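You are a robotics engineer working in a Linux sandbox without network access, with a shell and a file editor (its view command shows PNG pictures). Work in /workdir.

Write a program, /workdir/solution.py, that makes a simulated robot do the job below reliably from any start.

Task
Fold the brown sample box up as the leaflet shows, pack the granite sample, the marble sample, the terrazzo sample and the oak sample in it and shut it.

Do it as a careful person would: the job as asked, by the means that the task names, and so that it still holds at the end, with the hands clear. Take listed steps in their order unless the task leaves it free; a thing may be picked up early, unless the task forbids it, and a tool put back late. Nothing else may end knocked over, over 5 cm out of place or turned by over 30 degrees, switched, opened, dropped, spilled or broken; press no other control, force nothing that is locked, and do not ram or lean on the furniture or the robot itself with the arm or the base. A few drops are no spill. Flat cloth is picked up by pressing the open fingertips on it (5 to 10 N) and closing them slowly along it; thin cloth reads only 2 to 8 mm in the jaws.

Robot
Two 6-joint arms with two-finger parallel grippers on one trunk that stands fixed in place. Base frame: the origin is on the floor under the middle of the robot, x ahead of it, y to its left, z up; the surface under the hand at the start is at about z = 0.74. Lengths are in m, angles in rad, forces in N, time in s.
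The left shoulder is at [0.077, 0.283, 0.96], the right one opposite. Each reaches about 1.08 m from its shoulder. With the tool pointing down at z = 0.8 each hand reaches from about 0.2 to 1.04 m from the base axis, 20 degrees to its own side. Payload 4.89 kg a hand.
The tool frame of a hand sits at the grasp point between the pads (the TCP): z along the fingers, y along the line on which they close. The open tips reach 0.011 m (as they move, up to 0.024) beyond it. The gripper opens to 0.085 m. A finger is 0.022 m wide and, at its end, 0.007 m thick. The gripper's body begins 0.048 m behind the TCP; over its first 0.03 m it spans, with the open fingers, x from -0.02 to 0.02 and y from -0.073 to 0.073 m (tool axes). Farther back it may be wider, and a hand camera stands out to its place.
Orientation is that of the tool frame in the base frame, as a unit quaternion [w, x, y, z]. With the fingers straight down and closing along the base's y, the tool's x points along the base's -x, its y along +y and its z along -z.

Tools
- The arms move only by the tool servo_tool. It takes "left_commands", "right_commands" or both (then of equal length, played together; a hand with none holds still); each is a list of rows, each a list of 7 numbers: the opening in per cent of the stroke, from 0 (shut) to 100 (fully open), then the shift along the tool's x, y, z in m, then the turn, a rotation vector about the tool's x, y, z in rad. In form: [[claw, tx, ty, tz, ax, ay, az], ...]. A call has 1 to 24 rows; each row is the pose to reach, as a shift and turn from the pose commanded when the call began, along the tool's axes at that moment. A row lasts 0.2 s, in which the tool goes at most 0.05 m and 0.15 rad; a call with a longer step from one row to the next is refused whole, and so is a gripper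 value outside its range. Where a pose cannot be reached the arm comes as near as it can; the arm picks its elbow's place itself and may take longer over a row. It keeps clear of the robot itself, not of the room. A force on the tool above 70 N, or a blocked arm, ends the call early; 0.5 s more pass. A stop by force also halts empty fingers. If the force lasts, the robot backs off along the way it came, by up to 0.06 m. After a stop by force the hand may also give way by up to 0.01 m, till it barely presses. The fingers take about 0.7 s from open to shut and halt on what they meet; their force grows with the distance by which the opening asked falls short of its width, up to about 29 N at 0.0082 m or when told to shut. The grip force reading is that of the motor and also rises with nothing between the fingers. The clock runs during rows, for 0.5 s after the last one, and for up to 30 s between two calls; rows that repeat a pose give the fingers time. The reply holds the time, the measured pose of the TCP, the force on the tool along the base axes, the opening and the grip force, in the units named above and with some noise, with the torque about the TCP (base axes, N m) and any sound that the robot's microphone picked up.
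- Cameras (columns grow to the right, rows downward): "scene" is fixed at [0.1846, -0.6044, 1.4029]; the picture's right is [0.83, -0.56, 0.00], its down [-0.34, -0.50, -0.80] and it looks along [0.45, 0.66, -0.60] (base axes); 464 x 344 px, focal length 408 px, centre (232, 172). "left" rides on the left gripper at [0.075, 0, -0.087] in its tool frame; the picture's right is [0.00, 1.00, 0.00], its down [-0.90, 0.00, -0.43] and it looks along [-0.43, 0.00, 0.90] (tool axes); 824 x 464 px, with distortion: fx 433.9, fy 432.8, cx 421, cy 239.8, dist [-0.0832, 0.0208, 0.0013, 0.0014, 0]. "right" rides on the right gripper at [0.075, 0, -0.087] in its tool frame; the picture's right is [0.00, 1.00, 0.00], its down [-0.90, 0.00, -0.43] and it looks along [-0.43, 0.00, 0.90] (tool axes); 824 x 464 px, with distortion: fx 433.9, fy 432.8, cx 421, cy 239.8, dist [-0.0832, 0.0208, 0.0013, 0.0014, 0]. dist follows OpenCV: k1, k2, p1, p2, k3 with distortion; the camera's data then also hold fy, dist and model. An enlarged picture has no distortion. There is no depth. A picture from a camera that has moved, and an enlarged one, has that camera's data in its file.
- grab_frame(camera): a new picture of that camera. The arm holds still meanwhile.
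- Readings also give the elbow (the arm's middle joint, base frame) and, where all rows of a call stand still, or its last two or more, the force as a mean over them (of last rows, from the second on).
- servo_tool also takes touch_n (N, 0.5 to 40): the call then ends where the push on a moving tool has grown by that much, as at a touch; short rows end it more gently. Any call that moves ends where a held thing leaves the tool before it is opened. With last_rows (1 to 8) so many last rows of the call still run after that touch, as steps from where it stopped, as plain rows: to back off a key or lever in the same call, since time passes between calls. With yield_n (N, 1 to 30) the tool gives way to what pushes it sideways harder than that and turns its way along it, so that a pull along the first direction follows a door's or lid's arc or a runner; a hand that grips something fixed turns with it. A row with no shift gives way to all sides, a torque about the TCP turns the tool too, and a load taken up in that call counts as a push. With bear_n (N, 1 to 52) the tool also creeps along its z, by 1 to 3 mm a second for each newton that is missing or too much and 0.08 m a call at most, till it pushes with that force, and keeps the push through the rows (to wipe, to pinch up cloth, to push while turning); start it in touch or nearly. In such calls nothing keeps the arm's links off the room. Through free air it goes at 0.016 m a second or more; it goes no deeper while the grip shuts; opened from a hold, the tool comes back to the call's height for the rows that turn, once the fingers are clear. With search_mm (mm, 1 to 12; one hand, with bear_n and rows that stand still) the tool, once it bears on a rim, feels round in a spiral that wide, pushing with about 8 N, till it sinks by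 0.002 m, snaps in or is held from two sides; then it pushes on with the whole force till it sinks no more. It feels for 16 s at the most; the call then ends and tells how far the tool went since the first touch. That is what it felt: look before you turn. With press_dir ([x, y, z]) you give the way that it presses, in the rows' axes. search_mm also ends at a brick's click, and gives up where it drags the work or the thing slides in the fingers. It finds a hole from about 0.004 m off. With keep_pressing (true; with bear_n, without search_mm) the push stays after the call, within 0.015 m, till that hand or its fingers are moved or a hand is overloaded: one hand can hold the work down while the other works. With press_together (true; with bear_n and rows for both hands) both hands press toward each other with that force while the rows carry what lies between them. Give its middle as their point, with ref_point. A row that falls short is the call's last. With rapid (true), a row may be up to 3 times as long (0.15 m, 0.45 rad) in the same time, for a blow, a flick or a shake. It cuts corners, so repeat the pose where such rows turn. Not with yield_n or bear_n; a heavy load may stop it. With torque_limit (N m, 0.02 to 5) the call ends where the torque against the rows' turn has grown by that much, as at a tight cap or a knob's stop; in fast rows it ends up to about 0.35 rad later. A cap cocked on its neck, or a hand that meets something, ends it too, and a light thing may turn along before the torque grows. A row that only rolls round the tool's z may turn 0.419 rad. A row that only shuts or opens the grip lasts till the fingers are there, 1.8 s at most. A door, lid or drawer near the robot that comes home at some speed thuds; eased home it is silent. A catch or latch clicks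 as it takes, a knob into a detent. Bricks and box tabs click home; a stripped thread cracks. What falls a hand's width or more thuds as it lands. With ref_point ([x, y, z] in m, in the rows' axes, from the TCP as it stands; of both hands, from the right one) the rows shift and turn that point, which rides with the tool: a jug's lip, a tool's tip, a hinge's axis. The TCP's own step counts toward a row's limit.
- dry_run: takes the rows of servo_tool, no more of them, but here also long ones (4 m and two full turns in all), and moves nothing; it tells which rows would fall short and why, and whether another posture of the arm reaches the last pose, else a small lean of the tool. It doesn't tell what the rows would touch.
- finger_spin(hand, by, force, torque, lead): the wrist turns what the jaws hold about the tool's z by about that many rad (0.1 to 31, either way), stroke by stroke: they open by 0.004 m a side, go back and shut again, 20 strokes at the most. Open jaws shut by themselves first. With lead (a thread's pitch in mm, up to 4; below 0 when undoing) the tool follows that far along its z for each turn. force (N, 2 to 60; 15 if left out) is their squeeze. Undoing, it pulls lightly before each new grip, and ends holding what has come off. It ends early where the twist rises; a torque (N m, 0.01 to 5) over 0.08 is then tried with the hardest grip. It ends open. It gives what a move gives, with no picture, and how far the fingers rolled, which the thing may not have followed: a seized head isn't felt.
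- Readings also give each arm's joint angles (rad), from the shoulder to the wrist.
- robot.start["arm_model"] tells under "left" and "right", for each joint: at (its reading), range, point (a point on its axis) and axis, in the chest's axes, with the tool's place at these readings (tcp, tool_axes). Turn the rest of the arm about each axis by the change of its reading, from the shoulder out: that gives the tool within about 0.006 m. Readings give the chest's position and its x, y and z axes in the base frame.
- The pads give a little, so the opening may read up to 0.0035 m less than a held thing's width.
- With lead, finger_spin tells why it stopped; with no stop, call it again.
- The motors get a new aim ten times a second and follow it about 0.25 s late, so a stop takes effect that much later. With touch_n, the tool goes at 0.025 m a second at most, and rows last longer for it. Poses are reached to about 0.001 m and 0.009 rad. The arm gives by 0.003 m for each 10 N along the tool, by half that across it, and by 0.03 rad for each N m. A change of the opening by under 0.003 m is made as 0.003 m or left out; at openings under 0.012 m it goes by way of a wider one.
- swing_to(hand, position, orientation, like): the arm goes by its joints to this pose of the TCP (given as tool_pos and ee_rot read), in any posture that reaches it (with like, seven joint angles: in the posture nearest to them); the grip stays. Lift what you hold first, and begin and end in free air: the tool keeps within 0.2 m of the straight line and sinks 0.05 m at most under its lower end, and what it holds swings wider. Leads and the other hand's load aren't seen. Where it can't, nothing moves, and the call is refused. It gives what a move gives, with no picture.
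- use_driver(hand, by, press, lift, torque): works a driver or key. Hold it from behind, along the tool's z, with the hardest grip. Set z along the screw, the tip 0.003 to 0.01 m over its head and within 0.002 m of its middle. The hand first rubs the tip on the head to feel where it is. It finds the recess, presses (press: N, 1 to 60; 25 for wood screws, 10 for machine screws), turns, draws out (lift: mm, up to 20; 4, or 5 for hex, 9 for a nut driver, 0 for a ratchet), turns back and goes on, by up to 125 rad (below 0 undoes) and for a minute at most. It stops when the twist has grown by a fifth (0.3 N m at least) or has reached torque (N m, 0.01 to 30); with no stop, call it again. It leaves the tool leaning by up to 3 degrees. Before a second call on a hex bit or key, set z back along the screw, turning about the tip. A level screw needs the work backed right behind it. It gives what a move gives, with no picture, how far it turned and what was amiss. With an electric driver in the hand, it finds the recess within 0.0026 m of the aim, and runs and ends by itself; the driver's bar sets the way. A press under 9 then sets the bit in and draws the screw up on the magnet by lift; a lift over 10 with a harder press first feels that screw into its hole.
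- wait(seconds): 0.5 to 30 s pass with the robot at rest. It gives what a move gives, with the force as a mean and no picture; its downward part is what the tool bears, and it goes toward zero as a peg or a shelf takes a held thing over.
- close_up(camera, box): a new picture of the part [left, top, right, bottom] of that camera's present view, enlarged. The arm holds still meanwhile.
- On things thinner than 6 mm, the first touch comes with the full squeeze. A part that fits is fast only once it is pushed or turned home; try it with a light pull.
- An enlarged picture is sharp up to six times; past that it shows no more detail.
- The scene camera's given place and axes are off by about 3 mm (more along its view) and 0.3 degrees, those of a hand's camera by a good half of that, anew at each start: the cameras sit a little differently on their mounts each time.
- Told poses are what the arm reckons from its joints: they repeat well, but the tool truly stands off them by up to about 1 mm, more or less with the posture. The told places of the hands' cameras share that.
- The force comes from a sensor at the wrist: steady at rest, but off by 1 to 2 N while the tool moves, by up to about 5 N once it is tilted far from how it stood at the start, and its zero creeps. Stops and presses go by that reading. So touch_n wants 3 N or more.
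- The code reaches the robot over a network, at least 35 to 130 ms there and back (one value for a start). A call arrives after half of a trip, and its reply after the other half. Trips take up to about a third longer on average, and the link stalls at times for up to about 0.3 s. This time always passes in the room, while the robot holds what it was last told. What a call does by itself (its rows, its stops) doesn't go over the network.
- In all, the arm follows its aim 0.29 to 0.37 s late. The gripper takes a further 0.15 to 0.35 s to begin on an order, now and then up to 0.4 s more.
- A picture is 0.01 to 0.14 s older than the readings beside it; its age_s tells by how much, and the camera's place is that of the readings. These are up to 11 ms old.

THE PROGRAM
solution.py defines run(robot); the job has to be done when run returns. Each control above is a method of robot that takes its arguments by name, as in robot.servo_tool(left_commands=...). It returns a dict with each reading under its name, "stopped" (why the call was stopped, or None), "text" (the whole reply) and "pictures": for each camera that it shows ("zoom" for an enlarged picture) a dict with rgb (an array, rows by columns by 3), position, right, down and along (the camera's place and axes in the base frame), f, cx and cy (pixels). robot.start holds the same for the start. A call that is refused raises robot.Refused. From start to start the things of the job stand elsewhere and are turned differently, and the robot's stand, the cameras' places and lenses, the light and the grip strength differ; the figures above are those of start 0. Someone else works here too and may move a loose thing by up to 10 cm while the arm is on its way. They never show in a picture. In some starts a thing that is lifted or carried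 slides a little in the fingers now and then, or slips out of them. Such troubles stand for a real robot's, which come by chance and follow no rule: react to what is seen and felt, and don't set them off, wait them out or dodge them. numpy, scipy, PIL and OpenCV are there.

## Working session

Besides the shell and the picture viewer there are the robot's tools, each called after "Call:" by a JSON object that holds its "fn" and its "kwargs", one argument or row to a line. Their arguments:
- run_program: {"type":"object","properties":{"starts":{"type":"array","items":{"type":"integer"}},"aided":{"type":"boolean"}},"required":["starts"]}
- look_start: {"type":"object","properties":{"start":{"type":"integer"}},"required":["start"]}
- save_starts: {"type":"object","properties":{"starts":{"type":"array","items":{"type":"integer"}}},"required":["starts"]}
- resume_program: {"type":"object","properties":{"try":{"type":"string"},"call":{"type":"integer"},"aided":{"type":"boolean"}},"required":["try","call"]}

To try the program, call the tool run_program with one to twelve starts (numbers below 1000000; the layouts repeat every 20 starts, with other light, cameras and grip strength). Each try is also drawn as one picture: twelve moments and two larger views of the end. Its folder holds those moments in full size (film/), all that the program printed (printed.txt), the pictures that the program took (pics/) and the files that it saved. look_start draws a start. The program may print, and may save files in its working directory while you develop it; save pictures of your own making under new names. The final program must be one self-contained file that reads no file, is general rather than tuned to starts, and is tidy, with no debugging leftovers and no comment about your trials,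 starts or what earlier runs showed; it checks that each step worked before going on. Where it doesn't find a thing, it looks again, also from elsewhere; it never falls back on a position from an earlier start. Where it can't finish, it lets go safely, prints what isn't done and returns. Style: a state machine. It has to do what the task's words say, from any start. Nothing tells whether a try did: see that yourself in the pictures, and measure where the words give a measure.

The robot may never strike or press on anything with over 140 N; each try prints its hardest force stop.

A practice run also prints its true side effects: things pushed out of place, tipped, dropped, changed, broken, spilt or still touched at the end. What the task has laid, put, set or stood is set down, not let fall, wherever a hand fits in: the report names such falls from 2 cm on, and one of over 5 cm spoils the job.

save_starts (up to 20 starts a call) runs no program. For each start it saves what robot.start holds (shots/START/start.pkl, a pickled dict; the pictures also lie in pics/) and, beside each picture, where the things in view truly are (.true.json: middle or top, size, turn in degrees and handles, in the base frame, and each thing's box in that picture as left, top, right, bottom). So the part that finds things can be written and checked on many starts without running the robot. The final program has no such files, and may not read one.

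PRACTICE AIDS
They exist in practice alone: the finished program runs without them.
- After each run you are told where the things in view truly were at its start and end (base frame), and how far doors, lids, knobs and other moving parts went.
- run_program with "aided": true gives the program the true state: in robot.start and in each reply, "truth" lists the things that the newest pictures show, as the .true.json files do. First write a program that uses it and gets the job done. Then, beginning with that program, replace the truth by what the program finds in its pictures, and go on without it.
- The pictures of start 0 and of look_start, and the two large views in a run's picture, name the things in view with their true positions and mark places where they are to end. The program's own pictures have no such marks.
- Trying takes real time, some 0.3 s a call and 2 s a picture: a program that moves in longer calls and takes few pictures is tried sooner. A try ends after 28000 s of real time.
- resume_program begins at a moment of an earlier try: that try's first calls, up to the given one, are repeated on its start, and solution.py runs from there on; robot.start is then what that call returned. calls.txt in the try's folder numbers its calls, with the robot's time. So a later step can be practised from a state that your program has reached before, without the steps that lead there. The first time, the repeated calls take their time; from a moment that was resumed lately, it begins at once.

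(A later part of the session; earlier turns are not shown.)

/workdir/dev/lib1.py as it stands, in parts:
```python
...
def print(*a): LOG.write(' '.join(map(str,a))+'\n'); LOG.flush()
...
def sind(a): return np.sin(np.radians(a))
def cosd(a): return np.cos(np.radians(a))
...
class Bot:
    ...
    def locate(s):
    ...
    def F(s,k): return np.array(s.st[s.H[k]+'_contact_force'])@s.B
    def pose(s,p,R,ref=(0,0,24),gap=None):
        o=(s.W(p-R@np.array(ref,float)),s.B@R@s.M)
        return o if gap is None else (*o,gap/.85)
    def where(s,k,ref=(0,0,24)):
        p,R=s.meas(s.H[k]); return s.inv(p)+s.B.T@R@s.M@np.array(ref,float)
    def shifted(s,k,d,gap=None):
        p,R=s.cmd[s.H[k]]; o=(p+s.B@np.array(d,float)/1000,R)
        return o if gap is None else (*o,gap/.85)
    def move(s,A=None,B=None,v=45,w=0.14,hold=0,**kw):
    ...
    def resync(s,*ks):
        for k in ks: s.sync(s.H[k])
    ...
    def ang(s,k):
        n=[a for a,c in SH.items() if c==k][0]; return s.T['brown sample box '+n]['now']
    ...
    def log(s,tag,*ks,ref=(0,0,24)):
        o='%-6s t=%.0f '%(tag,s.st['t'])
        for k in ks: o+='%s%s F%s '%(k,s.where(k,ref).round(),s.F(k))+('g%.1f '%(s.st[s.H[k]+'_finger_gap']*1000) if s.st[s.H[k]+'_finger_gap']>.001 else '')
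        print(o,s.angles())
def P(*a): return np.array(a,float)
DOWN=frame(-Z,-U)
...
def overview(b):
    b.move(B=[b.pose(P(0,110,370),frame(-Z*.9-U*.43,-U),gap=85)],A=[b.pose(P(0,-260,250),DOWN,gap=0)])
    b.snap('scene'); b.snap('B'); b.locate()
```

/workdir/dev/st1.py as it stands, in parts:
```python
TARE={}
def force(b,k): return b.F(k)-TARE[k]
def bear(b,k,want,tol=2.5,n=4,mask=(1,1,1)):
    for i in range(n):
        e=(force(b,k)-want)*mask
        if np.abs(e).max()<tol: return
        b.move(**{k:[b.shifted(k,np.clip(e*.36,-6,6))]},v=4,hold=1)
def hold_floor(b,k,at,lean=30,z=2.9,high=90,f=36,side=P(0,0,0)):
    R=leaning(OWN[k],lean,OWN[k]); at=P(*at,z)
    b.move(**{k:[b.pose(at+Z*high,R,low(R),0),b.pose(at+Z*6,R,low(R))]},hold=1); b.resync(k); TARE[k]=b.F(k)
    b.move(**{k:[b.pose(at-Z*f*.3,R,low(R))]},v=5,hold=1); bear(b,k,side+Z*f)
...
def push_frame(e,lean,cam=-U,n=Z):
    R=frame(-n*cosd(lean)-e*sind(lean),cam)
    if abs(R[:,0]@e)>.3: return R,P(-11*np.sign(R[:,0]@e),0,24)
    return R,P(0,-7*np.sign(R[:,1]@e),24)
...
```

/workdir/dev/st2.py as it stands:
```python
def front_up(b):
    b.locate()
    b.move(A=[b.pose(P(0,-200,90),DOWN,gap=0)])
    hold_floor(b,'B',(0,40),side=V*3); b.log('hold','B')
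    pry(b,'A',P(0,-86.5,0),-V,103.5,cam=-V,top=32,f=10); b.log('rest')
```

```bash
cd /workdir/runs; cat 013_start16/log.txt; grep -v -e '^pinch' -e '^ear ' 013_start6/log.txt
```

```text
16
hold   t=10 B[ 0. 15.  8.] F[-6.2 -0.4 37. ]   |[-0. -1.] y4
hold   t=12 B[ 0. 15.  8.] F[-6.2 -0.9 37.1]   |[-0. -1.] y4
bite   t=17 A[141. -30.   1.] F[12.3  1.3  1.5]   |[-0. -1.] y4
bite   t=18 A[141. -30.   1.] F[14.3  0.9  0.9]   |[-0. -1.] y4
pry    t=19 A[139. -30.  10.] F[14.8 -1.1 -0.6]  Rs=11 |[-0. -1.] y4
pry    t=22 A[127. -30.  34.] F[11.3 -2.4  4.7]  Rs=44 |[-0. -1.] y4
rest   t=24  Rs=17 |[-0. -1.] y4
fold   t=37 A[ 68. -30.  29.] F[ 4.2 -0.7  1.6]  Rs=133 |[-0. -1.] y4
set    t=40  Rs=78 |[-0. -1.] y4
hold   t=44 B[ 0. 15.  8.] F[ 3.7 -1.7 36.8]  Rs=78 |[-0. -1.] y4
bite   t=48 A[-140.  -29.    1.] F[-11.8  -0.7   8.8]  Rs=78 |[-0. -1.] y4
bite   t=50 A[-140.  -29.    1.] F[-15.6  -1.4   2.6]  Rs=78 |[-0. -1.] y4
pry    t=51 A[-139.  -30.    9.] F[-14.3  -1.5  -1.1]  Rs=78 Ls=10 |[-0. -1.] y4
pry    t=54 A[-126.  -30.   35.] F[-13.4  -5.    6.9]  Rs=78 Ls=44 |[ 1. -1.] y4
rest   t=56  Rs=78 Ls=18 |[ 1. -1.] y4
fold   t=69 A[-67. -29.  29.] F[-2.3 -0.4  2.7]  Rs=78 Ls=133 |[-0. -1.] y4
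set    t=71  Rs=78 Ls=78 |[-0. -1.] y4
sides  t=74  Rs=78 Ls=78 |[-0. -1.] y4
pinch  t=80 B[-91.  30.  29.] F[ 0.7 -0.4  1.8] g2.9  Rs=78 Ls=90 |[1. 1.] y5
ear    t=91 A[-62. -59.  30.] F[ 0.7 -1.   0.4]  Rs=78 Ls=90 Lfe=152 |[0. 0.] y5
set    t=94  Rs=78 Ls=90 Lfe=90 |[0. 0.] y5
pinch  t=104 B[91. 30. 29.] F[-0.2 -0.9  2.6] g2.9  Rs=90 Ls=78 |[0. 0.] y5
ear    t=115 A[ 62. -59.  30.] F[-0.3 -0.7  0.5]  Rs=90 Ls=78 Rfe=151 Lfe=90 |[0. 0.] y5
set    t=118  Rs=90 Ls=78 Rfe=89 Lfe=90 |[0. 0.] y5
pinch  t=130 A[ 93. -30.  29.] F[-0.2 -0.7  1.2] g2.9  Rs=90 Rfe=89 Lfe=90 |[ 1. -0.] y5
ear    t=141 B[63. 59. 30.] F[-0.3  0.5  0.3]  Rs=90 Ls=78 Rfe=89 Lfe=90 Rbe=150 |[ 1. -1.] y5
set    t=144  Rs=90 Rfe=89 Lfe=90 Rbe=88 |[ 1. -0.] y5
pinch  t=153 A[-91. -30.  28.] F[-1.2 -1.4  2.8] g2.9  Ls=89 Rfe=88 Lfe=89 |[ 1. -0.] y4
ear    t=164 B[-62.  59.  30.] F[0.8 0.7 0.4]  Rs=78 Ls=90 Rfe=88 Lfe=89 Rbe=88 Lbe=150 |[0. 0.] y5
set    t=167  Ls=90 Lfe=89 Rbe=88 Lbe=88 |[ 1. -0.] y5
ears   t=170  Ls=78 Rfe=88 Lfe=89 Rbe=88 Lbe=88 |[ 1. -0.] y5
hold   t=180 B[ 1. 30.  8.] F[-1.2  2.8 35.3]  Rs=78 Ls=78 Rfe=88 Lfe=89 Rbe=88 Lbe=88 |[0. 0.] y5
bite   t=186 A[  -0. -189.    1.] F[ 0.3 -7.9  2. ]  Rs=78 Ls=78 Rfe=88 Lfe=89 Rbe=88 Lbe=88 |[0. 0.] y5
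bite   t=188 A[   0. -189.    1.] F[ 0.4 -9.5  2.4]  Rs=78 Ls=78 Rfe=88 Lfe=89 Rbe=88 Lbe=88 |[0. 0.] y5
pry    t=190 A[   0. -187.   22.] F[ 0.1 -9.4  0.8]  Rs=78 Ls=78 Rfe=88 Lfe=89 Rbe=88 Lbe=88 F=6 T=6 I=6 |[0. 0.] y5
pry    t=194 A[  -0. -171.   54.] F[-0.4 -0.3  0.1]  Rs=78 Ls=78 Rfe=88 Lfe=89 Rbe=88 Lbe=88 |[0. 0.] y5
rest   t=195  Rs=78 Ls=78 Rfe=88 Lfe=89 Rbe=88 Lbe=88 |[0. 0.] y5
16
hold   t=10 B[ 0. 15.  8.] F[-4.3  1.1 33.6]   |[0. 0.] y141
hold   t=13 B[ 0. 15.  8.] F[-4.4  1.  33.8]   |[0. 0.] y141
bite   t=17 A[140. -30.   1.] F[11.7 -0.   1.5]   |[0. 0.] y141
bite   t=20 A[140. -30.   1.] F[15.4 -0.6  0.3]   |[0. 0.] y141
pry    t=21 A[139. -30.  11.] F[14.1 -1.1 -1.6]  Ls=11 |[0. 0.] y141
pry    t=23 A[122. -30.  33.] F[ 0.2 -0.3 -0.3]   |[0. 0.] y141
rest   t=26   |[0. 0.] y141
fold   t=39 A[ 67. -30.  28.] F[0.2 0.2 0.2]   |[0. 0.] y141
set    t=41   |[0. 0.] y141
hold   t=46 B[ 0. 15.  8.] F[ 4.6 -0.2 35.2]   |[0. 0.] y141
bite   t=51 A[-140.  -30.    1.] F[-12.8   0.3   6.3]   |[0. 0.] y141
bite   t=54 A[-140.  -30.    1.] F[-14.7  -1.4   0.2]   |[0. 0.] y141
pry    t=55 A[-139.  -30.   11.] F[-15.8  -0.9  -1.5]  Rs=12 |[0. 0.] y141
pry    t=57 A[-122.  -30.   36.] F[-0.  -0.2  0. ]   |[0. 0.] y141
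rest   t=60   |[0. 0.] y141
fold   t=73 A[-66. -30.  29.] F[0.1 0.2 0.2]   |[0. 0.] y141
set    t=75   |[0. 0.] y141
sides  t=78   |[0. 0.] y141
set    t=98   |[0. 0.] y141
set    t=121   |[0. 0.] y141
set    t=147   |[0. 0.] y141
set    t=170   |[0. 0.] y141
ears   t=173   |[0. 0.] y141
hold   t=184 B[-0. 30.  8.] F[-1.9  0.9 34.5]   |[0. 0.] y141
bite   t=190 A[   0. -190.    1.] F[-1.2 -6.5  2.3]   |[0. 0.] y141
bite   t=192 A[   0. -190.    1.] F[-1.  -8.8  2. ]   |[0. 0.] y141
pry    t=194 A[   0. -187.   22.] F[-1.3 -8.7  0.4]  F=6 T=6 I=6 |[0. 0.] y141
pry    t=197 A[   0. -169.   54.] F[-0.3 -0.2 -0.1]   |[0. 0.] y141
rest   t=198   |[0. 0.] y141
```

```bash
cd /workdir; cat > dev/e6.py <<'E'
def run(robot):
    b=Bot(robot); b.locate(); overview(b)
    hold_floor(b,'B',(0,25),side=-U*7,f=42); k='A'; L=49.2
    for s,cam in((1,-U),(-1,-V)):
        e=s*U; O=P(s*91.5,-40,0); name='Rs' if (s>0)==(b.H['A']=='right') else 'Ls'
        b.move(A=[b.pose(P(x,-160,80),DOWN) for x in (110,s*140)])
        bear(b,'B',-U*7*s+Z*42); b.log('hold','B')
        R,ref=push_frame(e,2.3,cam); f=21
        b.move(**{k:[b.pose(O+e*(L+8)+Z*70,R,ref,0),b.pose(O+e*(L+6)+Z*5,R,ref)]},hold=1); b.resync(k); TARE[k]=b.F(k)
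        b.move(**{k:[b.pose(O+e*(L+4)-Z*.5,R,ref),b.pose(O+e*(L-f*.3)-Z*.5,R,ref)]},v=3,hold=1)
        bear(b,k,e*f+Z*1,tol=1.6); b.log('bite',k,ref=ref)
        def rep():
            t=b.ang(name); F=force(b,k); d=e*cosd(t)+Z*sind(t); n=-e*sind(t)+Z*cosd(t); p=b.where(k,ref)-O-Z*1.45
            print('  th %.1f N %.1f T %.1f  r %.1f h %.1f'%(t,F@d,-F@n,p@d,p@n+1.45)); return t,d
        rep(); t0=0
        for t in (5,10,14,18,22,26):
            b.move(**{k:[b.shifted(k,e*L*(cosd(t)-cosd(t0))+Z*L*(sind(t)-sind(t0)))]},v=5); t0=t; a,d=rep()
        for i in range(10):
            b.move(**{k:[b.shifted(k,d*.8)]},v=5); a,_=rep()
            if a<15: break
        b.move(**{k:[b.shifted(k,e*20+Z*60)]}); b.log('end')
E
cat dev/lib1.py dev/st1.py dev/st2.py dev/e6.py > solution.py
```

```text
(no output)
```

Call:
{"fn": "run_program", "kwargs": {
  "starts": [16,6],
  "aided": true
}}

```text
start 16: the program ran to its end; ended at 63 s after 48 calls; force stops 0; side effects: sb box is still touched; picture: runs/014_start16/film.png
truly, at the start (base frame, m): brown sample box middle [0.535, -0.033, 0.741], turned 4.0 degrees; granite sample middle [0.609, 0.339, 0.75], turned -3.0 degrees; brown sample box inside top [0.535, -0.032, 0.743], turned 4.0 degrees; marble sample middle [0.678, 0.249, 0.75], turned 40.0 degrees; terrazzo sample middle [0.556, -0.441, 0.75], turned -10.0 degrees; oak sample middle [0.608, -0.315, 0.75], turned 70.0 degrees; brown sample box lid middle [0.519, 0.183, 0.741], turned to 0.0 degrees (shut 90.0, open 0.0); brown sample box inner wall middle [0.547, -0.2, 0.741], turned to 0.0 degrees (shut 90.0, open 0.0); brown sample box back wall middle [0.527, 0.078, 0.741], turned to -0.0 degrees (shut 90.0, open 0.0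); brown sample box right lid wing middle [0.625, 0.194, 0.741], turned to 0.0 degrees (shut 90.0, open 0.0); brown sample box wall top middle [0.545, -0.172, 0.741], turned to -0.0 degrees (shut 90.0, open 0.0); brown sample box right back ear middle [0.643, 0.085, 0.741], turned to 0.0 degrees (shut 90.0, open 0.0); brown sample box front wall middle [0.543, -0.144, 0.741], turned to -0.0 degrees (shut 90.0, open 0.0); brown sample box left lid wing middle [0.413, 0.179, 0.741], turned to 0.0 degrees (shut 90.0, open 0.0); brown sample box right front ear middle [0.659, -0.137, 0.741], turned to -0.0 degrees (shut 90.0, open 0.0); brown sample box left back ear middle [0.411, 0.068, 0.741], turned to 0.0 degrees (shut 90.0, open 0.0)
truly, at the end (base frame, m): brown sample box middle [0.536, -0.033, 0.741], turned 4.0 degrees; granite sample middle [0.609, 0.339, 0.75], turned -3.0 degrees; brown sample box inside top [0.536, -0.032, 0.743], turned 4.0 degrees; marble sample middle [0.678, 0.249, 0.75], turned 40.0 degrees; terrazzo sample middle [0.556, -0.441, 0.75], turned -10.0 degrees; oak sample middle [0.608, -0.315, 0.75], turned 70.0 degrees; brown sample box back wall middle [0.527, 0.078, 0.741], turned to 0.2 degrees (shut 90.0, open 0.0); brown sample box left side middle [0.42, -0.042, 0.747], turned to 12.1 degrees (shut 90.0, open 0.0); brown sample box right side middle [0.651, -0.025, 0.746], turned to 10.7 degrees (shut 90.0, open 0.0); brown sample box left front ear middle [0.429, -0.154, 0.747], turned to -0.0 degrees (shut 90.0, open 0.0); brown sample box front wall middle [0.544, -0.144, 0.742], turned to -0.0 degrees (shut 90.0, open 0.0); brown sample box left back ear middle [0.412, 0.068, 0.747], turned to 0.1 degrees (shut 90.0, open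 0.0); brown sample box right back ear middle [0.642, 0.086, 0.746], turned to 0.1 degrees (shut 90.0, open 0.0); brown sample box wall top middle [0.546, -0.172, 0.742], turned to -0.0 degrees (shut 90.0, open 0.0); brown sample box right front ear middle [0.659, -0.137, 0.746], turned to -0.0 degrees (shut 90.0, open 0.0); brown sample box lid middle [0.519, 0.183, 0.742], turned to -0.2 degrees (shut 90.0, open 0.0)
truly, parts that move: brown sample box lid turns from 90 (shut) to 0 (open) degrees: 0 at the start, -0.2 to 0 on the way, -0.2 at the end; brown sample box inner wall turns from 90 (shut) to 0 (open) degrees: 0 at the start, 0 to 0 on the way, -0 at the end; brown sample box back wall turns from 90 (shut) to 0 (open) degrees: -0 at the start, -0 to 0.2 on the way, 0.2 at the end; brown sample box right lid wing turns from 90 (shut) to 0 (open) degrees: 0 at the start, 0 to 0 on the way, 0 at the end; brown sample box wall top turns from 90 (shut) to 0 (open) degrees: -0 at the start, -0 to -0 on the way, -0 at the end; brown sample box right back ear turns from 90 (shut) to 0 (open) degrees: 0 at the start, 0 to 0.1 on the way, 0.1 at the end; brown sample box front wall turns from 90 (shut) to 0 (open) degrees: -0 at the start, -0 to -0 on the way, -0 at the end; brown sample box left lid wing turns from 90 (shut) to 0 (open) degrees: 0 at the start, 0 to 0 on the way, 0 at the end

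start 6: the program ran to its end; ended at 55 s after 39 calls; force stops 0; side effects: sb box is still touched; picture: runs/014_start6/film.png
truly, at the start (base frame, m): brown sample box middle [0.562, 0.185, 0.741], turned 141.0 degrees; granite sample middle [0.683, 0.487, 0.75], turned -27.0 degrees; brown sample box inside top [0.56, 0.183, 0.743], turned 141.0 degrees; marble sample middle [0.77, 0.336, 0.75], turned 165.0 degrees; terrazzo sample middle [0.867, -0.32, 0.75], turned -26.0 degrees; oak sample middle [0.59, -0.308, 0.75], turned 62.0 degrees; brown sample box left lid wing middle [0.504, -0.053, 0.741], turned to 0.0 degrees (shut 90.0, open 0.0); brown sample box inner wall middle [0.667, 0.314, 0.741], turned to -0.0 degrees (shut 90.0, open 0.0); brown sample box wall top middle [0.65, 0.292, 0.741], turned to -0.0 degrees (shut 90.0, open 0.0); brown sample box left back ear middle [0.581, 0.026, 0.741], turned to 0.0 degrees (shut 90.0, open 0.0); brown sample box front wall middle [0.632, 0.271, 0.741], turned to -0.0 degrees (shut 90.0, open 0.0); brown sample box right front ear middle [0.543, 0.345, 0.741], turned to -0.0 degrees (shut 90.0, open 0.0); brown sample box lid middle [0.424, 0.017, 0.741], turned to -0.0 degrees (shut 90.0, open 0.0); brown sample box lid flap middle [0.36, -0.062, 0.741], turned to 0.0 degrees (shut 90.0, open 0.0); brown sample box left front ear middle [0.723, 0.198, 0.741], turned to -0.0 degrees (shut 90.0, open 0.0); brown sample box back wall middle [0.491, 0.099, 0.741], turned to -0.0 degrees (shut 90.0, open 0.0)
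truly, at the end (base frame, m): brown sample box middle [0.562, 0.185, 0.741], turned 141.0 degrees; granite sample middle [0.683, 0.487, 0.75], turned -27.0 degrees; brown sample box inside top [0.561, 0.183, 0.743], turned 141.0 degrees; marble sample middle [0.77, 0.336, 0.75], turned 165.0 degrees; terrazzo sample middle [0.867, -0.32, 0.75], turned -26.0 degrees; oak sample middle [0.59, -0.308, 0.75], turned 62.0 degrees; brown sample box back wall middle [0.491, 0.099, 0.741], turned to 0.2 degrees (shut 90.0, open 0.0); brown sample box right side middle [0.472, 0.258, 0.746], turned to 10.6 degrees (shut 90.0, open 0.0); brown sample box left side middle [0.652, 0.111, 0.742], turned to 0.1 degrees (shut 90.0, open 0.0); brown sample box right front ear middle [0.544, 0.345, 0.746], turned to -0.0 degrees (shut 90.0, open 0.0); brown sample box front wall middle [0.632, 0.271, 0.742], turned to -0.0 degrees (shut 90.0, open 0.0); brown sample box right back ear middle [0.402, 0.172, 0.746], turned to 0.1 degrees (shut 90.0, open 0.0); brown sample box left back ear middle [0.581, 0.025, 0.742], turned to 0.1 degrees (shut 90.0, open 0.0); brown sample box wall top middle [0.65, 0.292, 0.742], turned to -0.0 degrees (shut 90.0, open 0.0); brown sample box left front ear middle [0.723, 0.198, 0.742], turned to -0.0 degrees (shut 90.0, open 0.0); brown sample box lid middle [0.424, 0.017, 0.742], turned to -0.1 degrees (shut 90.0, open 0.0)
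truly, parts that move: brown sample box left lid wing turns from 90 (shut) to 0 (open) degrees: 0 at the start, 0 to 0 on the way, 0 at the end; brown sample box inner wall turns from 90 (shut) to 0 (open) degrees: -0 at the start, -0 to -0 on the way, -0 at the end; brown sample box wall top turns from 90 (shut) to 0 (open) degrees: -0 at the start, -0 to -0 on the way, -0 at the end; brown sample box left back ear turns from 90 (shut) to 0 (open) degrees: 0 at the start, 0 to 0.1 on the way, 0.1 at the end; brown sample box front wall turns from 90 (shut) to 0 (open) degrees: -0 at the start, -0 to -0 on the way, -0 at the end; brown sample box right front ear turns from 90 (shut) to 0 (open) degrees: -0 at the start, -0 to -0 on the way, -0 at the end; brown sample box lid turns from 90 (shut) to 0 (open) degrees: -0 at the start, -0.1 to -0 on the way, -0.1 at the end; brown sample box lid flap turns from 90 (shut) to 0 (open) degrees: 0 at the start, 0 to 0 on the way, 0 at the end
```

```bash
cd /workdir/runs; pr -m -t -w 130 014_start16/log.txt 014_start6/log.txt
```

```text
hold   t=13 B[ 0. 15.  7.] F[-8.   0.5 44.5]   |[-0. -1.] y4	 hold	t=14 B[ 0. 16.	8.] F[-7.   0.4 41.2]	|[0. 0.] y141
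bite   t=20 A[140. -40.	  1.] F[22.3 -0.9  1.2]	  |[-0. -1.] y4	 bite	t=21 A[140. -40.   1.] F[20.8 -0.9  0.8]   |[0. 0.] y141
  th 0.1 N 22.2 T -0.2	r 48.7 h 0.8				   th 0.1 N 21.2 T -0.6	 r 48.8 h 1.0
  th 4.5 N 21.0 T 2.8  r 47.7 h 1.0				   th 4.0 N 18.9 T 2.1	r 48.2 h 0.9
  th 10.1 N 19.5 T 4.5	r 47.7 h 1.0				   th 9.9 N 19.2 T 4.0	r 47.8 h 1.1
  th 13.3 N 19.6 T 5.5	r 47.7 h 1.0				   th 13.6 N 17.5 T 5.0	 r 47.6 h 1.2
  th 17.6 N 18.5 T 6.0	r 47.6 h 1.1				   th 0.1 N 0.4 T 0.1  r 38.3 h 13.8
  th 22.8 N 17.2 T 5.5	r 47.7 h 1.4				   th 0.1 N 0.1 T 0.5  r 38.3 h 17.5
  th 27.8 N 15.2 T 5.5	r 47.6 h 1.5				   th 0.1 N 0.4 T 0.4  r 37.1 h 20.4
  th 27.8 N 15.7 T 4.9	r 47.6 h 1.5				   th 0.1 N 0.6 T 0.6  r 37.5 h 20.9
  th 27.8 N 12.9 T 4.6	r 47.6 h 1.5				 end	t=28   |[-1.  1.] y141
  th 27.8 N 12.7 T 4.8	r 47.6 h 1.5				 hold	t=34 B[-0. 16.	8.] F[ 6.3 -1.6 41.5]	|[-1.  1.] y141
  th 27.2 N 9.6 T 4.6  r 47.7 h 1.6				 bite	t=43 A[-137.  -41.    0.] F[-19.3   0.8	  1.2]	 |[-1.	1
  th 27.3 N 9.2 T 4.5  r 47.7 h 1.5				   th 0.1 N 19.7 T -0.7	 r 45.9 h 0.4
  th 10.7 N -0.2 T 0.4	r 43.4 h 15.1				   th 5.0 N 19.6 T 2.3	r 45.6 h 0.8
end    t=32  Rs=11 |[-1. -1.] y4				   th 9.9 N 19.0 T 4.1	r 45.4 h 0.7
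hold   t=38 B[-1. 15.  8.] F[ 6.8 -1.5 42.4]  Rs=11 |[-1. -1.] y   th 13.7 N 18.9 T 5.3	 r 45.1 h 1.0
bite   t=50 A[-137.  -41.    0.] F[-21.1  -1.9	 1.5]  Rs=11 |[0   th 18.2 N 17.7 T 5.4	 r 45.1 h 1.5
  th 0.2 N 20.9 T -0.8	r 45.1 h 0.1				   th 22.9 N 16.5 T 5.6	 r 45.3 h 1.4
  th 5.1 N 20.1 T 2.1  r 44.6 h 0.3				   th 27.5 N 15.9 T 5.6	 r 45.3 h 1.7
  th 10.3 N 19.4 T 3.4	r 44.4 h 0.7				   th 27.6 N 14.9 T 5.0	 r 45.4 h 1.8
  th 14.0 N 19.0 T 4.5	r 44.2 h 0.9				   th 28.5 N 11.3 T 5.3	 r 45.7 h 1.8
  th 18.8 N 18.7 T 5.0	r 44.3 h 1.0				   th 28.2 N 9.1 T 4.4	r 45.9 h 1.9
  th 24.0 N 17.9 T 5.2	r 44.1 h 1.7				   th 28.4 N 7.0 T 4.8	r 46.1 h 2.0
  th 28.5 N 17.7 T 4.8	r 44.3 h 2.0				   th 10.6 N 0.1 T 0.8	r 42.4 h 18.0
  th 29.2 N 16.8 T 4.4	r 44.3 h 2.0				 end	t=55  Rs=11 |[0. 0.] y141
  th 29.7 N 13.2 T 3.6	r 44.6 h 2.1				 
  th 30.1 N 11.4 T 4.3	r 45.0 h 2.2				 
  th 29.9 N 11.0 T 3.3	r 45.1 h 2.2				 
  th 29.9 N 8.0 T 4.0  r 45.4 h 2.3				 
  th 29.9 N 6.9 T 4.0  r 45.3 h 2.1				 
  th 12.1 N -0.6 T 0.4	r 41.1 h 17.6				 
end    t=63  Rs=11 Ls=12 |[ 1. -0.] y4				 
```

```bash
cd /workdir && ls dev runs && cat dev/lib1.py
```

```text
dev:
e1.py
e2.py
e3.py
e4.py
e5.py
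e6.py
lib0.py
lib1.py
ortho.py
st1.py
st2.py

runs:
002_start9
003_start9
004_start16
005_start16
006_start16
007_start16
008_start16
009_start16
010_start16
011_start16
012_start13
012_start16
012_start6
013_start16
013_start6
014_start16
014_start6
import numpy as np, cv2, pickle, json, time
from scipy.spatial.transform import Rotation as Rot
LOG=open('log.txt','w')
def print(*a): LOG.write(' '.join(map(str,a))+'\n'); LOG.flush()
np.set_printoptions(precision=1,suppress=True,linewidth=200)
U,V,Z=np.eye(3)
def sind(a): return np.sin(np.radians(a))
def cosd(a): return np.cos(np.radians(a))
def R_of(q): return Rot.from_quat([q[1],q[2],q[3],q[0]]).as_matrix()
def rot(v): return Rot.from_rotvec(v).as_matrix()
def unit(v): v=np.array(v,float); return v/np.linalg.norm(v)
def frame(z,x):
    z=unit(z); x=unit(np.array(x,float)-z*np.dot(x,z)); return np.c_[x,np.cross(z,x),z]
def leaning(to,deg,cam): return frame(-Z*cosd(deg)-np.array(to)*sind(deg),cam)
def tip_z(gap): return np.interp(gap,[0,20,43,60,75,85],[24,24,22,19,15,11.5])
def low(R,g=0):
    sx=-np.sign(R[2,0]) if abs(R[2,0])>.02 else 0; sy=-np.sign(R[2,1]) if abs(R[2,1])>.02 else 0
    return np.array([11*sx,(7+g/2)*sy,tip_z(g)])
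SH={'right side':'Rs','left side':'Ls','right front ear':'Rfe','left front ear':'Lfe','right back ear':'Rbe','left back ear':'Lbe','front wall':'F','wall top':'T','inner wall':'I','back wall':'B','lid':'Lid','lid flap':'Fl','right lid wing':'Rw','left lid wing':'Lw'}
class Bot:
    def __init__(s,robot):
        s.r=robot; s.st=robot.start; s.cmd={}; s.claw={}; s.T={}; s.note(robot.start)
        if 'left_tool_pos' not in s.st: s.st=robot.wait(seconds=0.5); s.note(s.st)
        for h in('left','right'): s.sync(h); s.claw[h]=min(100,max(0,s.st[h+'_finger_gap']/0.00085))
        s.C=np.zeros(3); s.B=np.eye(3); s.M=np.eye(3); s.H={'A':'right','B':'left'}
    def note(s,r):
        if 'truth' in r: s.T={t['name']:t for t in r['truth']}
    def locate(s):
        b=s.T['brown sample box']; C=np.array(b['centre'][:2]); th=np.radians(b['yaw'])
        num=den=0
        for n in ('lid flap','lid','inner wall','wall top','back wall','front wall'):
            t=s.T.get('brown sample box '+n)
            if t:
                d=np.array(t['pivot'][:2])-C; e=-(d[0]*np.cos(th)+d[1]*np.sin(th)); v=-d[0]*np.sin(th)+d[1]*np.cos(th); num+=e*v; den+=v*v
        if den>0.03: th+=np.clip(num/den,-.009,.009)
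        s.C=np.r_[C,0.74]; s.B=rot([0,0,th]); s.M=np.eye(3); s.H={'A':'right','B':'left'}
        if s.B[0,0]<0: s.B=s.B@np.diag([-1.,1,1]); s.M=np.diag([1.,-1,1]); s.H={'A':'left','B':'right'}
    def W(s,p): return s.C+s.B@np.array(p,float)/1000
    def inv(s,p): return (np.array(p)-s.C)@s.B*1000
    def meas(s,h): return np.array(s.st[h+'_tool_pos']),R_of(s.st[h+'_ee_rot'])
    def sync(s,h): s.cmd[h]=s.meas(h)
    def F(s,k): return np.array(s.st[s.H[k]+'_contact_force'])@s.B
    def pose(s,p,R,ref=(0,0,24),gap=None):
        o=(s.W(p-R@np.array(ref,float)),s.B@R@s.M)
        return o if gap is None else (*o,gap/.85)
    def where(s,k,ref=(0,0,24)):
        p,R=s.meas(s.H[k]); return s.inv(p)+s.B.T@R@s.M@np.array(ref,float)
    def shifted(s,k,d,gap=None):
        p,R=s.cmd[s.H[k]]; o=(p+s.B@np.array(d,float)/1000,R)
        return o if gap is None else (*o,gap/.85)
    def move(s,A=None,B=None,v=45,w=0.14,hold=0,**kw):
        way={s.H[k]:x for k,x in(('A',A),('B',B)) if x}
        n=max(len(x) for x in way.values()); rows={h:[] for h in way}; cur={h:(*s.cmd[h],s.claw[h]) for h in way}
        for i in range(n):
            seg={}; k=1
            for h,x in way.items():
                t=x[min(i,len(x)-1)]; t=(t[0],t[1],t[2] if len(t)>2 else cur[h][2])
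                rv=Rot.from_matrix(cur[h][1].T@t[1]).as_rotvec(); seg[h]=(t,rv)
                k=max(k,int(np.ceil(max(np.linalg.norm(t[0]-cur[h][0])/v*1000,np.linalg.norm(rv)/w))))
            for h,(t,rv) in seg.items():
                for j in range(1,k+1): rows[h].append((cur[h][0]+(t[0]-cur[h][0])*j/k,cur[h][1]@rot(rv*j/k),t[2]))
                cur[h]=t
        for h in rows: rows[h]+=[rows[h][-1]]*hold
        N=len(next(iter(rows.values()))); a=0
        while a<N:
            m=1
            while m<24 and a+m<N and all(Rot.from_matrix(s.cmd[h][1].T@rows[h][a+m][1]).magnitude()<2.4 for h in rows): m+=1
            args={}
            for h in rows:
                p0,R0=s.cmd[h]
                args[h+'_commands']=[[float(x) for x in(min(c,100),*(R0.T@(p-p0)),*Rot.from_matrix(R0.T@R).as_rotvec())] for p,R,c in rows[h][a:a+m]]
            s.st=s.r.servo_tool(**args,**kw); s.note(s.st)
            for h in rows:
                l=rows[h][a+m-1]; s.cmd[h]=l[:2]; s.claw[h]=l[2]
            a+=m
            extra=[l for l in s.st['text'].split('\n') if not l.startswith(('t:','left_','right_','chest','left joints','right joints','stops so far')) and 'as much as was asked' not in l]
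            if extra: print('   !',extra)
            if s.st['stopped']:
                for h in rows: s.sync(h)
                return s.st['stopped']
    def resync(s,*ks):
        for k in ks: s.sync(s.H[k])
    def wait(s,t): s.st=s.r.wait(seconds=t); s.note(s.st)
    def snap(s,cam='scene'):
        cam=s.H.get(cam,cam); r=s.r.grab_frame(camera=cam); s.note(r); return r['pictures'][cam]
    def ang(s,k):
        n=[a for a,c in SH.items() if c==k][0]; return s.T['brown sample box '+n]['now']
    def angles(s):
        o=' '.join('%s=%.0f'%(k,s.T['brown sample box '+n]['now']) for n,k in SH.items() if 'brown sample box '+n in s.T and abs(s.T['brown sample box '+n]['now'])>=1.5)
        b=s.T.get('brown sample box')
        if b: o+=' |%s y%.0f%s'%(s.inv(b['centre'])[:2].round(),b['yaw'],' tilt%s'%b['tilt'] if b['tilt'] else '')
        return o
    def log(s,tag,*ks,ref=(0,0,24)):
        o='%-6s t=%.0f '%(tag,s.st['t'])
        for k in ks: o+='%s%s F%s '%(k,s.where(k,ref).round(),s.F(k))+('g%.1f '%(s.st[s.H[k]+'_finger_gap']*1000) if s.st[s.H[k]+'_finger_gap']>.001 else '')
        print(o,s.angles())
def P(*a): return np.array(a,float)
DOWN=frame(-Z,-U)
OWN={'A':-V,'B':V}
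def overview(b):
    b.move(B=[b.pose(P(0,110,370),frame(-Z*.9-U*.43,-U),gap=85)],A=[b.pose(P(0,-260,250),DOWN,gap=0)])
    b.snap('scene'); b.snap('B'); b.locate()
```

```bash
cd /workdir && cat dev/st1.py && cat dev/st2.py && ls -t dev | head -3 && cat dev/$(ls -t dev | grep '^e' | head -1)
```

```text
TARE={}
def force(b,k): return b.F(k)-TARE[k]
def bear(b,k,want,tol=2.5,n=4,mask=(1,1,1)):
    for i in range(n):
        e=(force(b,k)-want)*mask
        if np.abs(e).max()<tol: return
        b.move(**{k:[b.shifted(k,np.clip(e*.36,-6,6))]},v=4,hold=1)
def hold_floor(b,k,at,lean=30,z=2.9,high=90,f=36,side=P(0,0,0)):
    R=leaning(OWN[k],lean,OWN[k]); at=P(*at,z)
    b.move(**{k:[b.pose(at+Z*high,R,low(R),0),b.pose(at+Z*6,R,low(R))]},hold=1); b.resync(k); TARE[k]=b.F(k)
    b.move(**{k:[b.pose(at-Z*f*.3,R,low(R))]},v=5,hold=1); bear(b,k,side+Z*f)
def let_go(b,k,up=80):
    d=b.where(k)-(b.inv(b.cmd[b.H[k]][0])+b.B.T@b.cmd[b.H[k]][1][:,2]*24)
    b.move(**{k:[b.shifted(k,d),b.shifted(k,d+Z*5)]},v=5); b.move(**{k:[b.shifted(k,Z*up)]})
def push_frame(e,lean,cam=-U,n=Z):
    R=frame(-n*cosd(lean)-e*sind(lean),cam)
    if abs(R[:,0]@e)>.3: return R,P(-11*np.sign(R[:,0]@e),0,24)
    return R,P(0,-7*np.sign(R[:,1]@e),24)
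def pry(b,k,O,e,L,cam=-U,top=42,f=15,high=70):
    R,ref=push_frame(e,2.3,cam); O=P(*O[:2],0)
    b.move(**{k:[b.pose(O+e*(L+8)+Z*high,R,ref,0),b.pose(O+e*(L+6)+Z*5,R,ref)]},hold=1); b.resync(k); TARE[k]=b.F(k)
    b.move(**{k:[b.pose(O+e*(L+4)-Z*.5,R,ref),b.pose(O+e*(L-f*.3)-Z*.5,R,ref)]},v=3,hold=1); b.log('bite',k,ref=ref)
    bear(b,k,e*f+Z*1,tol=1.6); b.log('bite',k,ref=ref)
    t0=0
    for ts in((4,8,12),np.linspace(17,top,5)):
        b.move(**{k:[b.shifted(k,e*L*(cosd(t)-cosd(t0))+Z*L*(sind(t)-sind(t0))) for t in ts]},v=5); b.log('pry',k,ref=ref); t0=ts[-1]
    b.move(**{k:[b.pose(O+e*(L+8)+Z*L*sind(top),R,ref)]},v=10)
def on_panel(O,e,n,t,r): return O+r*(cosd(t)*e+sind(t)*n)+1.45*(sind(t)*e-cosd(t)*n)
def fold_flat(b,k,O,e,L,top,hold,cam=-U):
    R,ref=push_frame(e,30,cam)
    b.move(**{k:[b.pose(O+e*(L+8)+Z*12,R,ref)]}); b.log('rest')
    way=[]
    for t in np.linspace(20,top,int(top/8)):
        R,ref=push_frame(e,30*max(0,1-t/75),cam); p=on_panel(O,e,Z,t,L-13); p[2]=max(p[2],13)
        way.append(b.pose(p,R,ref))
    b.move(**{k:way},v=7); b.wait(hold); b.log('fold',k,ref=ref)
    b.move(**{k:[b.shifted(k,e*20+Z*15),b.shifted(k,e*45+Z*45)]},v=10); b.log('set')
def sides(b):
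    hold_floor(b,'B',(0,25),side=-U*5); b.log('hold','B')
    for s in(1,-1):
        O=P(s*91.5,-30,1.45)
        b.move(A=[b.pose(P(x,-160,80),DOWN) for x in (110,s*140)])
        bear(b,'B',-U*5*s+Z*36); b.log('hold','B')
        pry(b,'A',O,s*U,49.2); fold_flat(b,'A',O,s*U,49.2,136,7)
    let_go(b,'B')
def pinch_side(b,k,s):
    R=leaning(OWN[k],30,OWN[k]); at=P(s*91.5,0,0)+OWN[k]*30
    b.move(**{k:[b.pose(at+s*U*5+Z*85,R,gap=42),b.pose(at+s*U*5+Z*28,R)]}); b.resync(k)
    b.move(**{k:[b.pose(at+Z*28,R),b.pose(at+Z*28,R,gap=0)]},hold=3)
def ear(b,k,s,top=155):
    e=OWN[k]; n=-s*U; O=P(s*91.5,0,30)+e*83.2
    def at(t):
        m=sind(t)*e-cosd(t)*n
        return on_panel(O,e,n,t,34)+m*max(11*abs(m[0])+7*abs(m[1]),7.5*abs(m[0])+18*abs(m[1]))
    b.move(**{k:[b.pose(at(-15)+Z*45,DOWN,gap=0),b.pose(at(-15),DOWN)]}); b.resync(k)
    b.move(**{k:[b.pose(at(t),DOWN) for t in np.linspace(-15,top,15)]},v=12); b.wait(6); b.log('ear',k)
    b.move(**{k:[b.pose(at(t),DOWN) for t in np.linspace(top,70,7)]+[b.pose(at(70)+Z*50,DOWN)]},v=15); b.log('set')
def ears(b):
    for k,o,order in(('A','B',(-1,1)),('B','A',(1,-1))):
        for s in order:
            b.locate()
            b.move(**{k:[b.pose(P(s*110,0,85)+OWN[k]*150,DOWN,gap=0)]})
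            pinch_side(b,o,s); b.log('pinch',o)
            ear(b,k,s)
            b.move(**{o:[b.shifted(o,Z*0,gap=42)]*3+[b.shifted(o,Z*60)]})
def front_up(b):
    b.locate()
    b.move(A=[b.pose(P(0,-200,90),DOWN,gap=0)])
    hold_floor(b,'B',(0,40),side=V*3); b.log('hold','B')
    pry(b,'A',P(0,-86.5,0),-V,103.5,cam=-V,top=32,f=10); b.log('rest')
e6.py
e5.py
st2.py
def run(robot):
    b=Bot(robot); b.locate(); overview(b)
    hold_floor(b,'B',(0,25),side=-U*7,f=42); k='A'; L=49.2
    for s,cam in((1,-U),(-1,-V)):
        e=s*U; O=P(s*91.5,-40,0); name='Rs' if (s>0)==(b.H['A']=='right') else 'Ls'
        b.move(A=[b.pose(P(x,-160,80),DOWN) for x in (110,s*140)])
        bear(b,'B',-U*7*s+Z*42); b.log('hold','B')
        R,ref=push_frame(e,2.3,cam); f=21
        b.move(**{k:[b.pose(O+e*(L+8)+Z*70,R,ref,0),b.pose(O+e*(L+6)+Z*5,R,ref)]},hold=1); b.resync(k); TARE[k]=b.F(k)
        b.move(**{k:[b.pose(O+e*(L+4)-Z*.5,R,ref),b.pose(O+e*(L-f*.3)-Z*.5,R,ref)]},v=3,hold=1)
        bear(b,k,e*f+Z*1,tol=1.6); b.log('bite',k,ref=ref)
        def rep():
            t=b.ang(name); F=force(b,k); d=e*cosd(t)+Z*sind(t); n=-e*sind(t)+Z*cosd(t); p=b.where(k,ref)-O-Z*1.45
            print('  th %.1f N %.1f T %.1f  r %.1f h %.1f'%(t,F@d,-F@n,p@d,p@n+1.45)); return t,d
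        rep(); t0=0
        for t in (5,10,14,18,22,26):
            b.move(**{k:[b.shifted(k,e*L*(cosd(t)-cosd(t0))+Z*L*(sind(t)-sind(t0)))]},v=5); t0=t; a,d=rep()
        for i in range(10):
            b.move(**{k:[b.shifted(k,d*.8)]},v=5); a,_=rep()
            if a<15: break
        b.move(**{k:[b.shifted(k,e*20+Z*60)]}); b.log('end')
```

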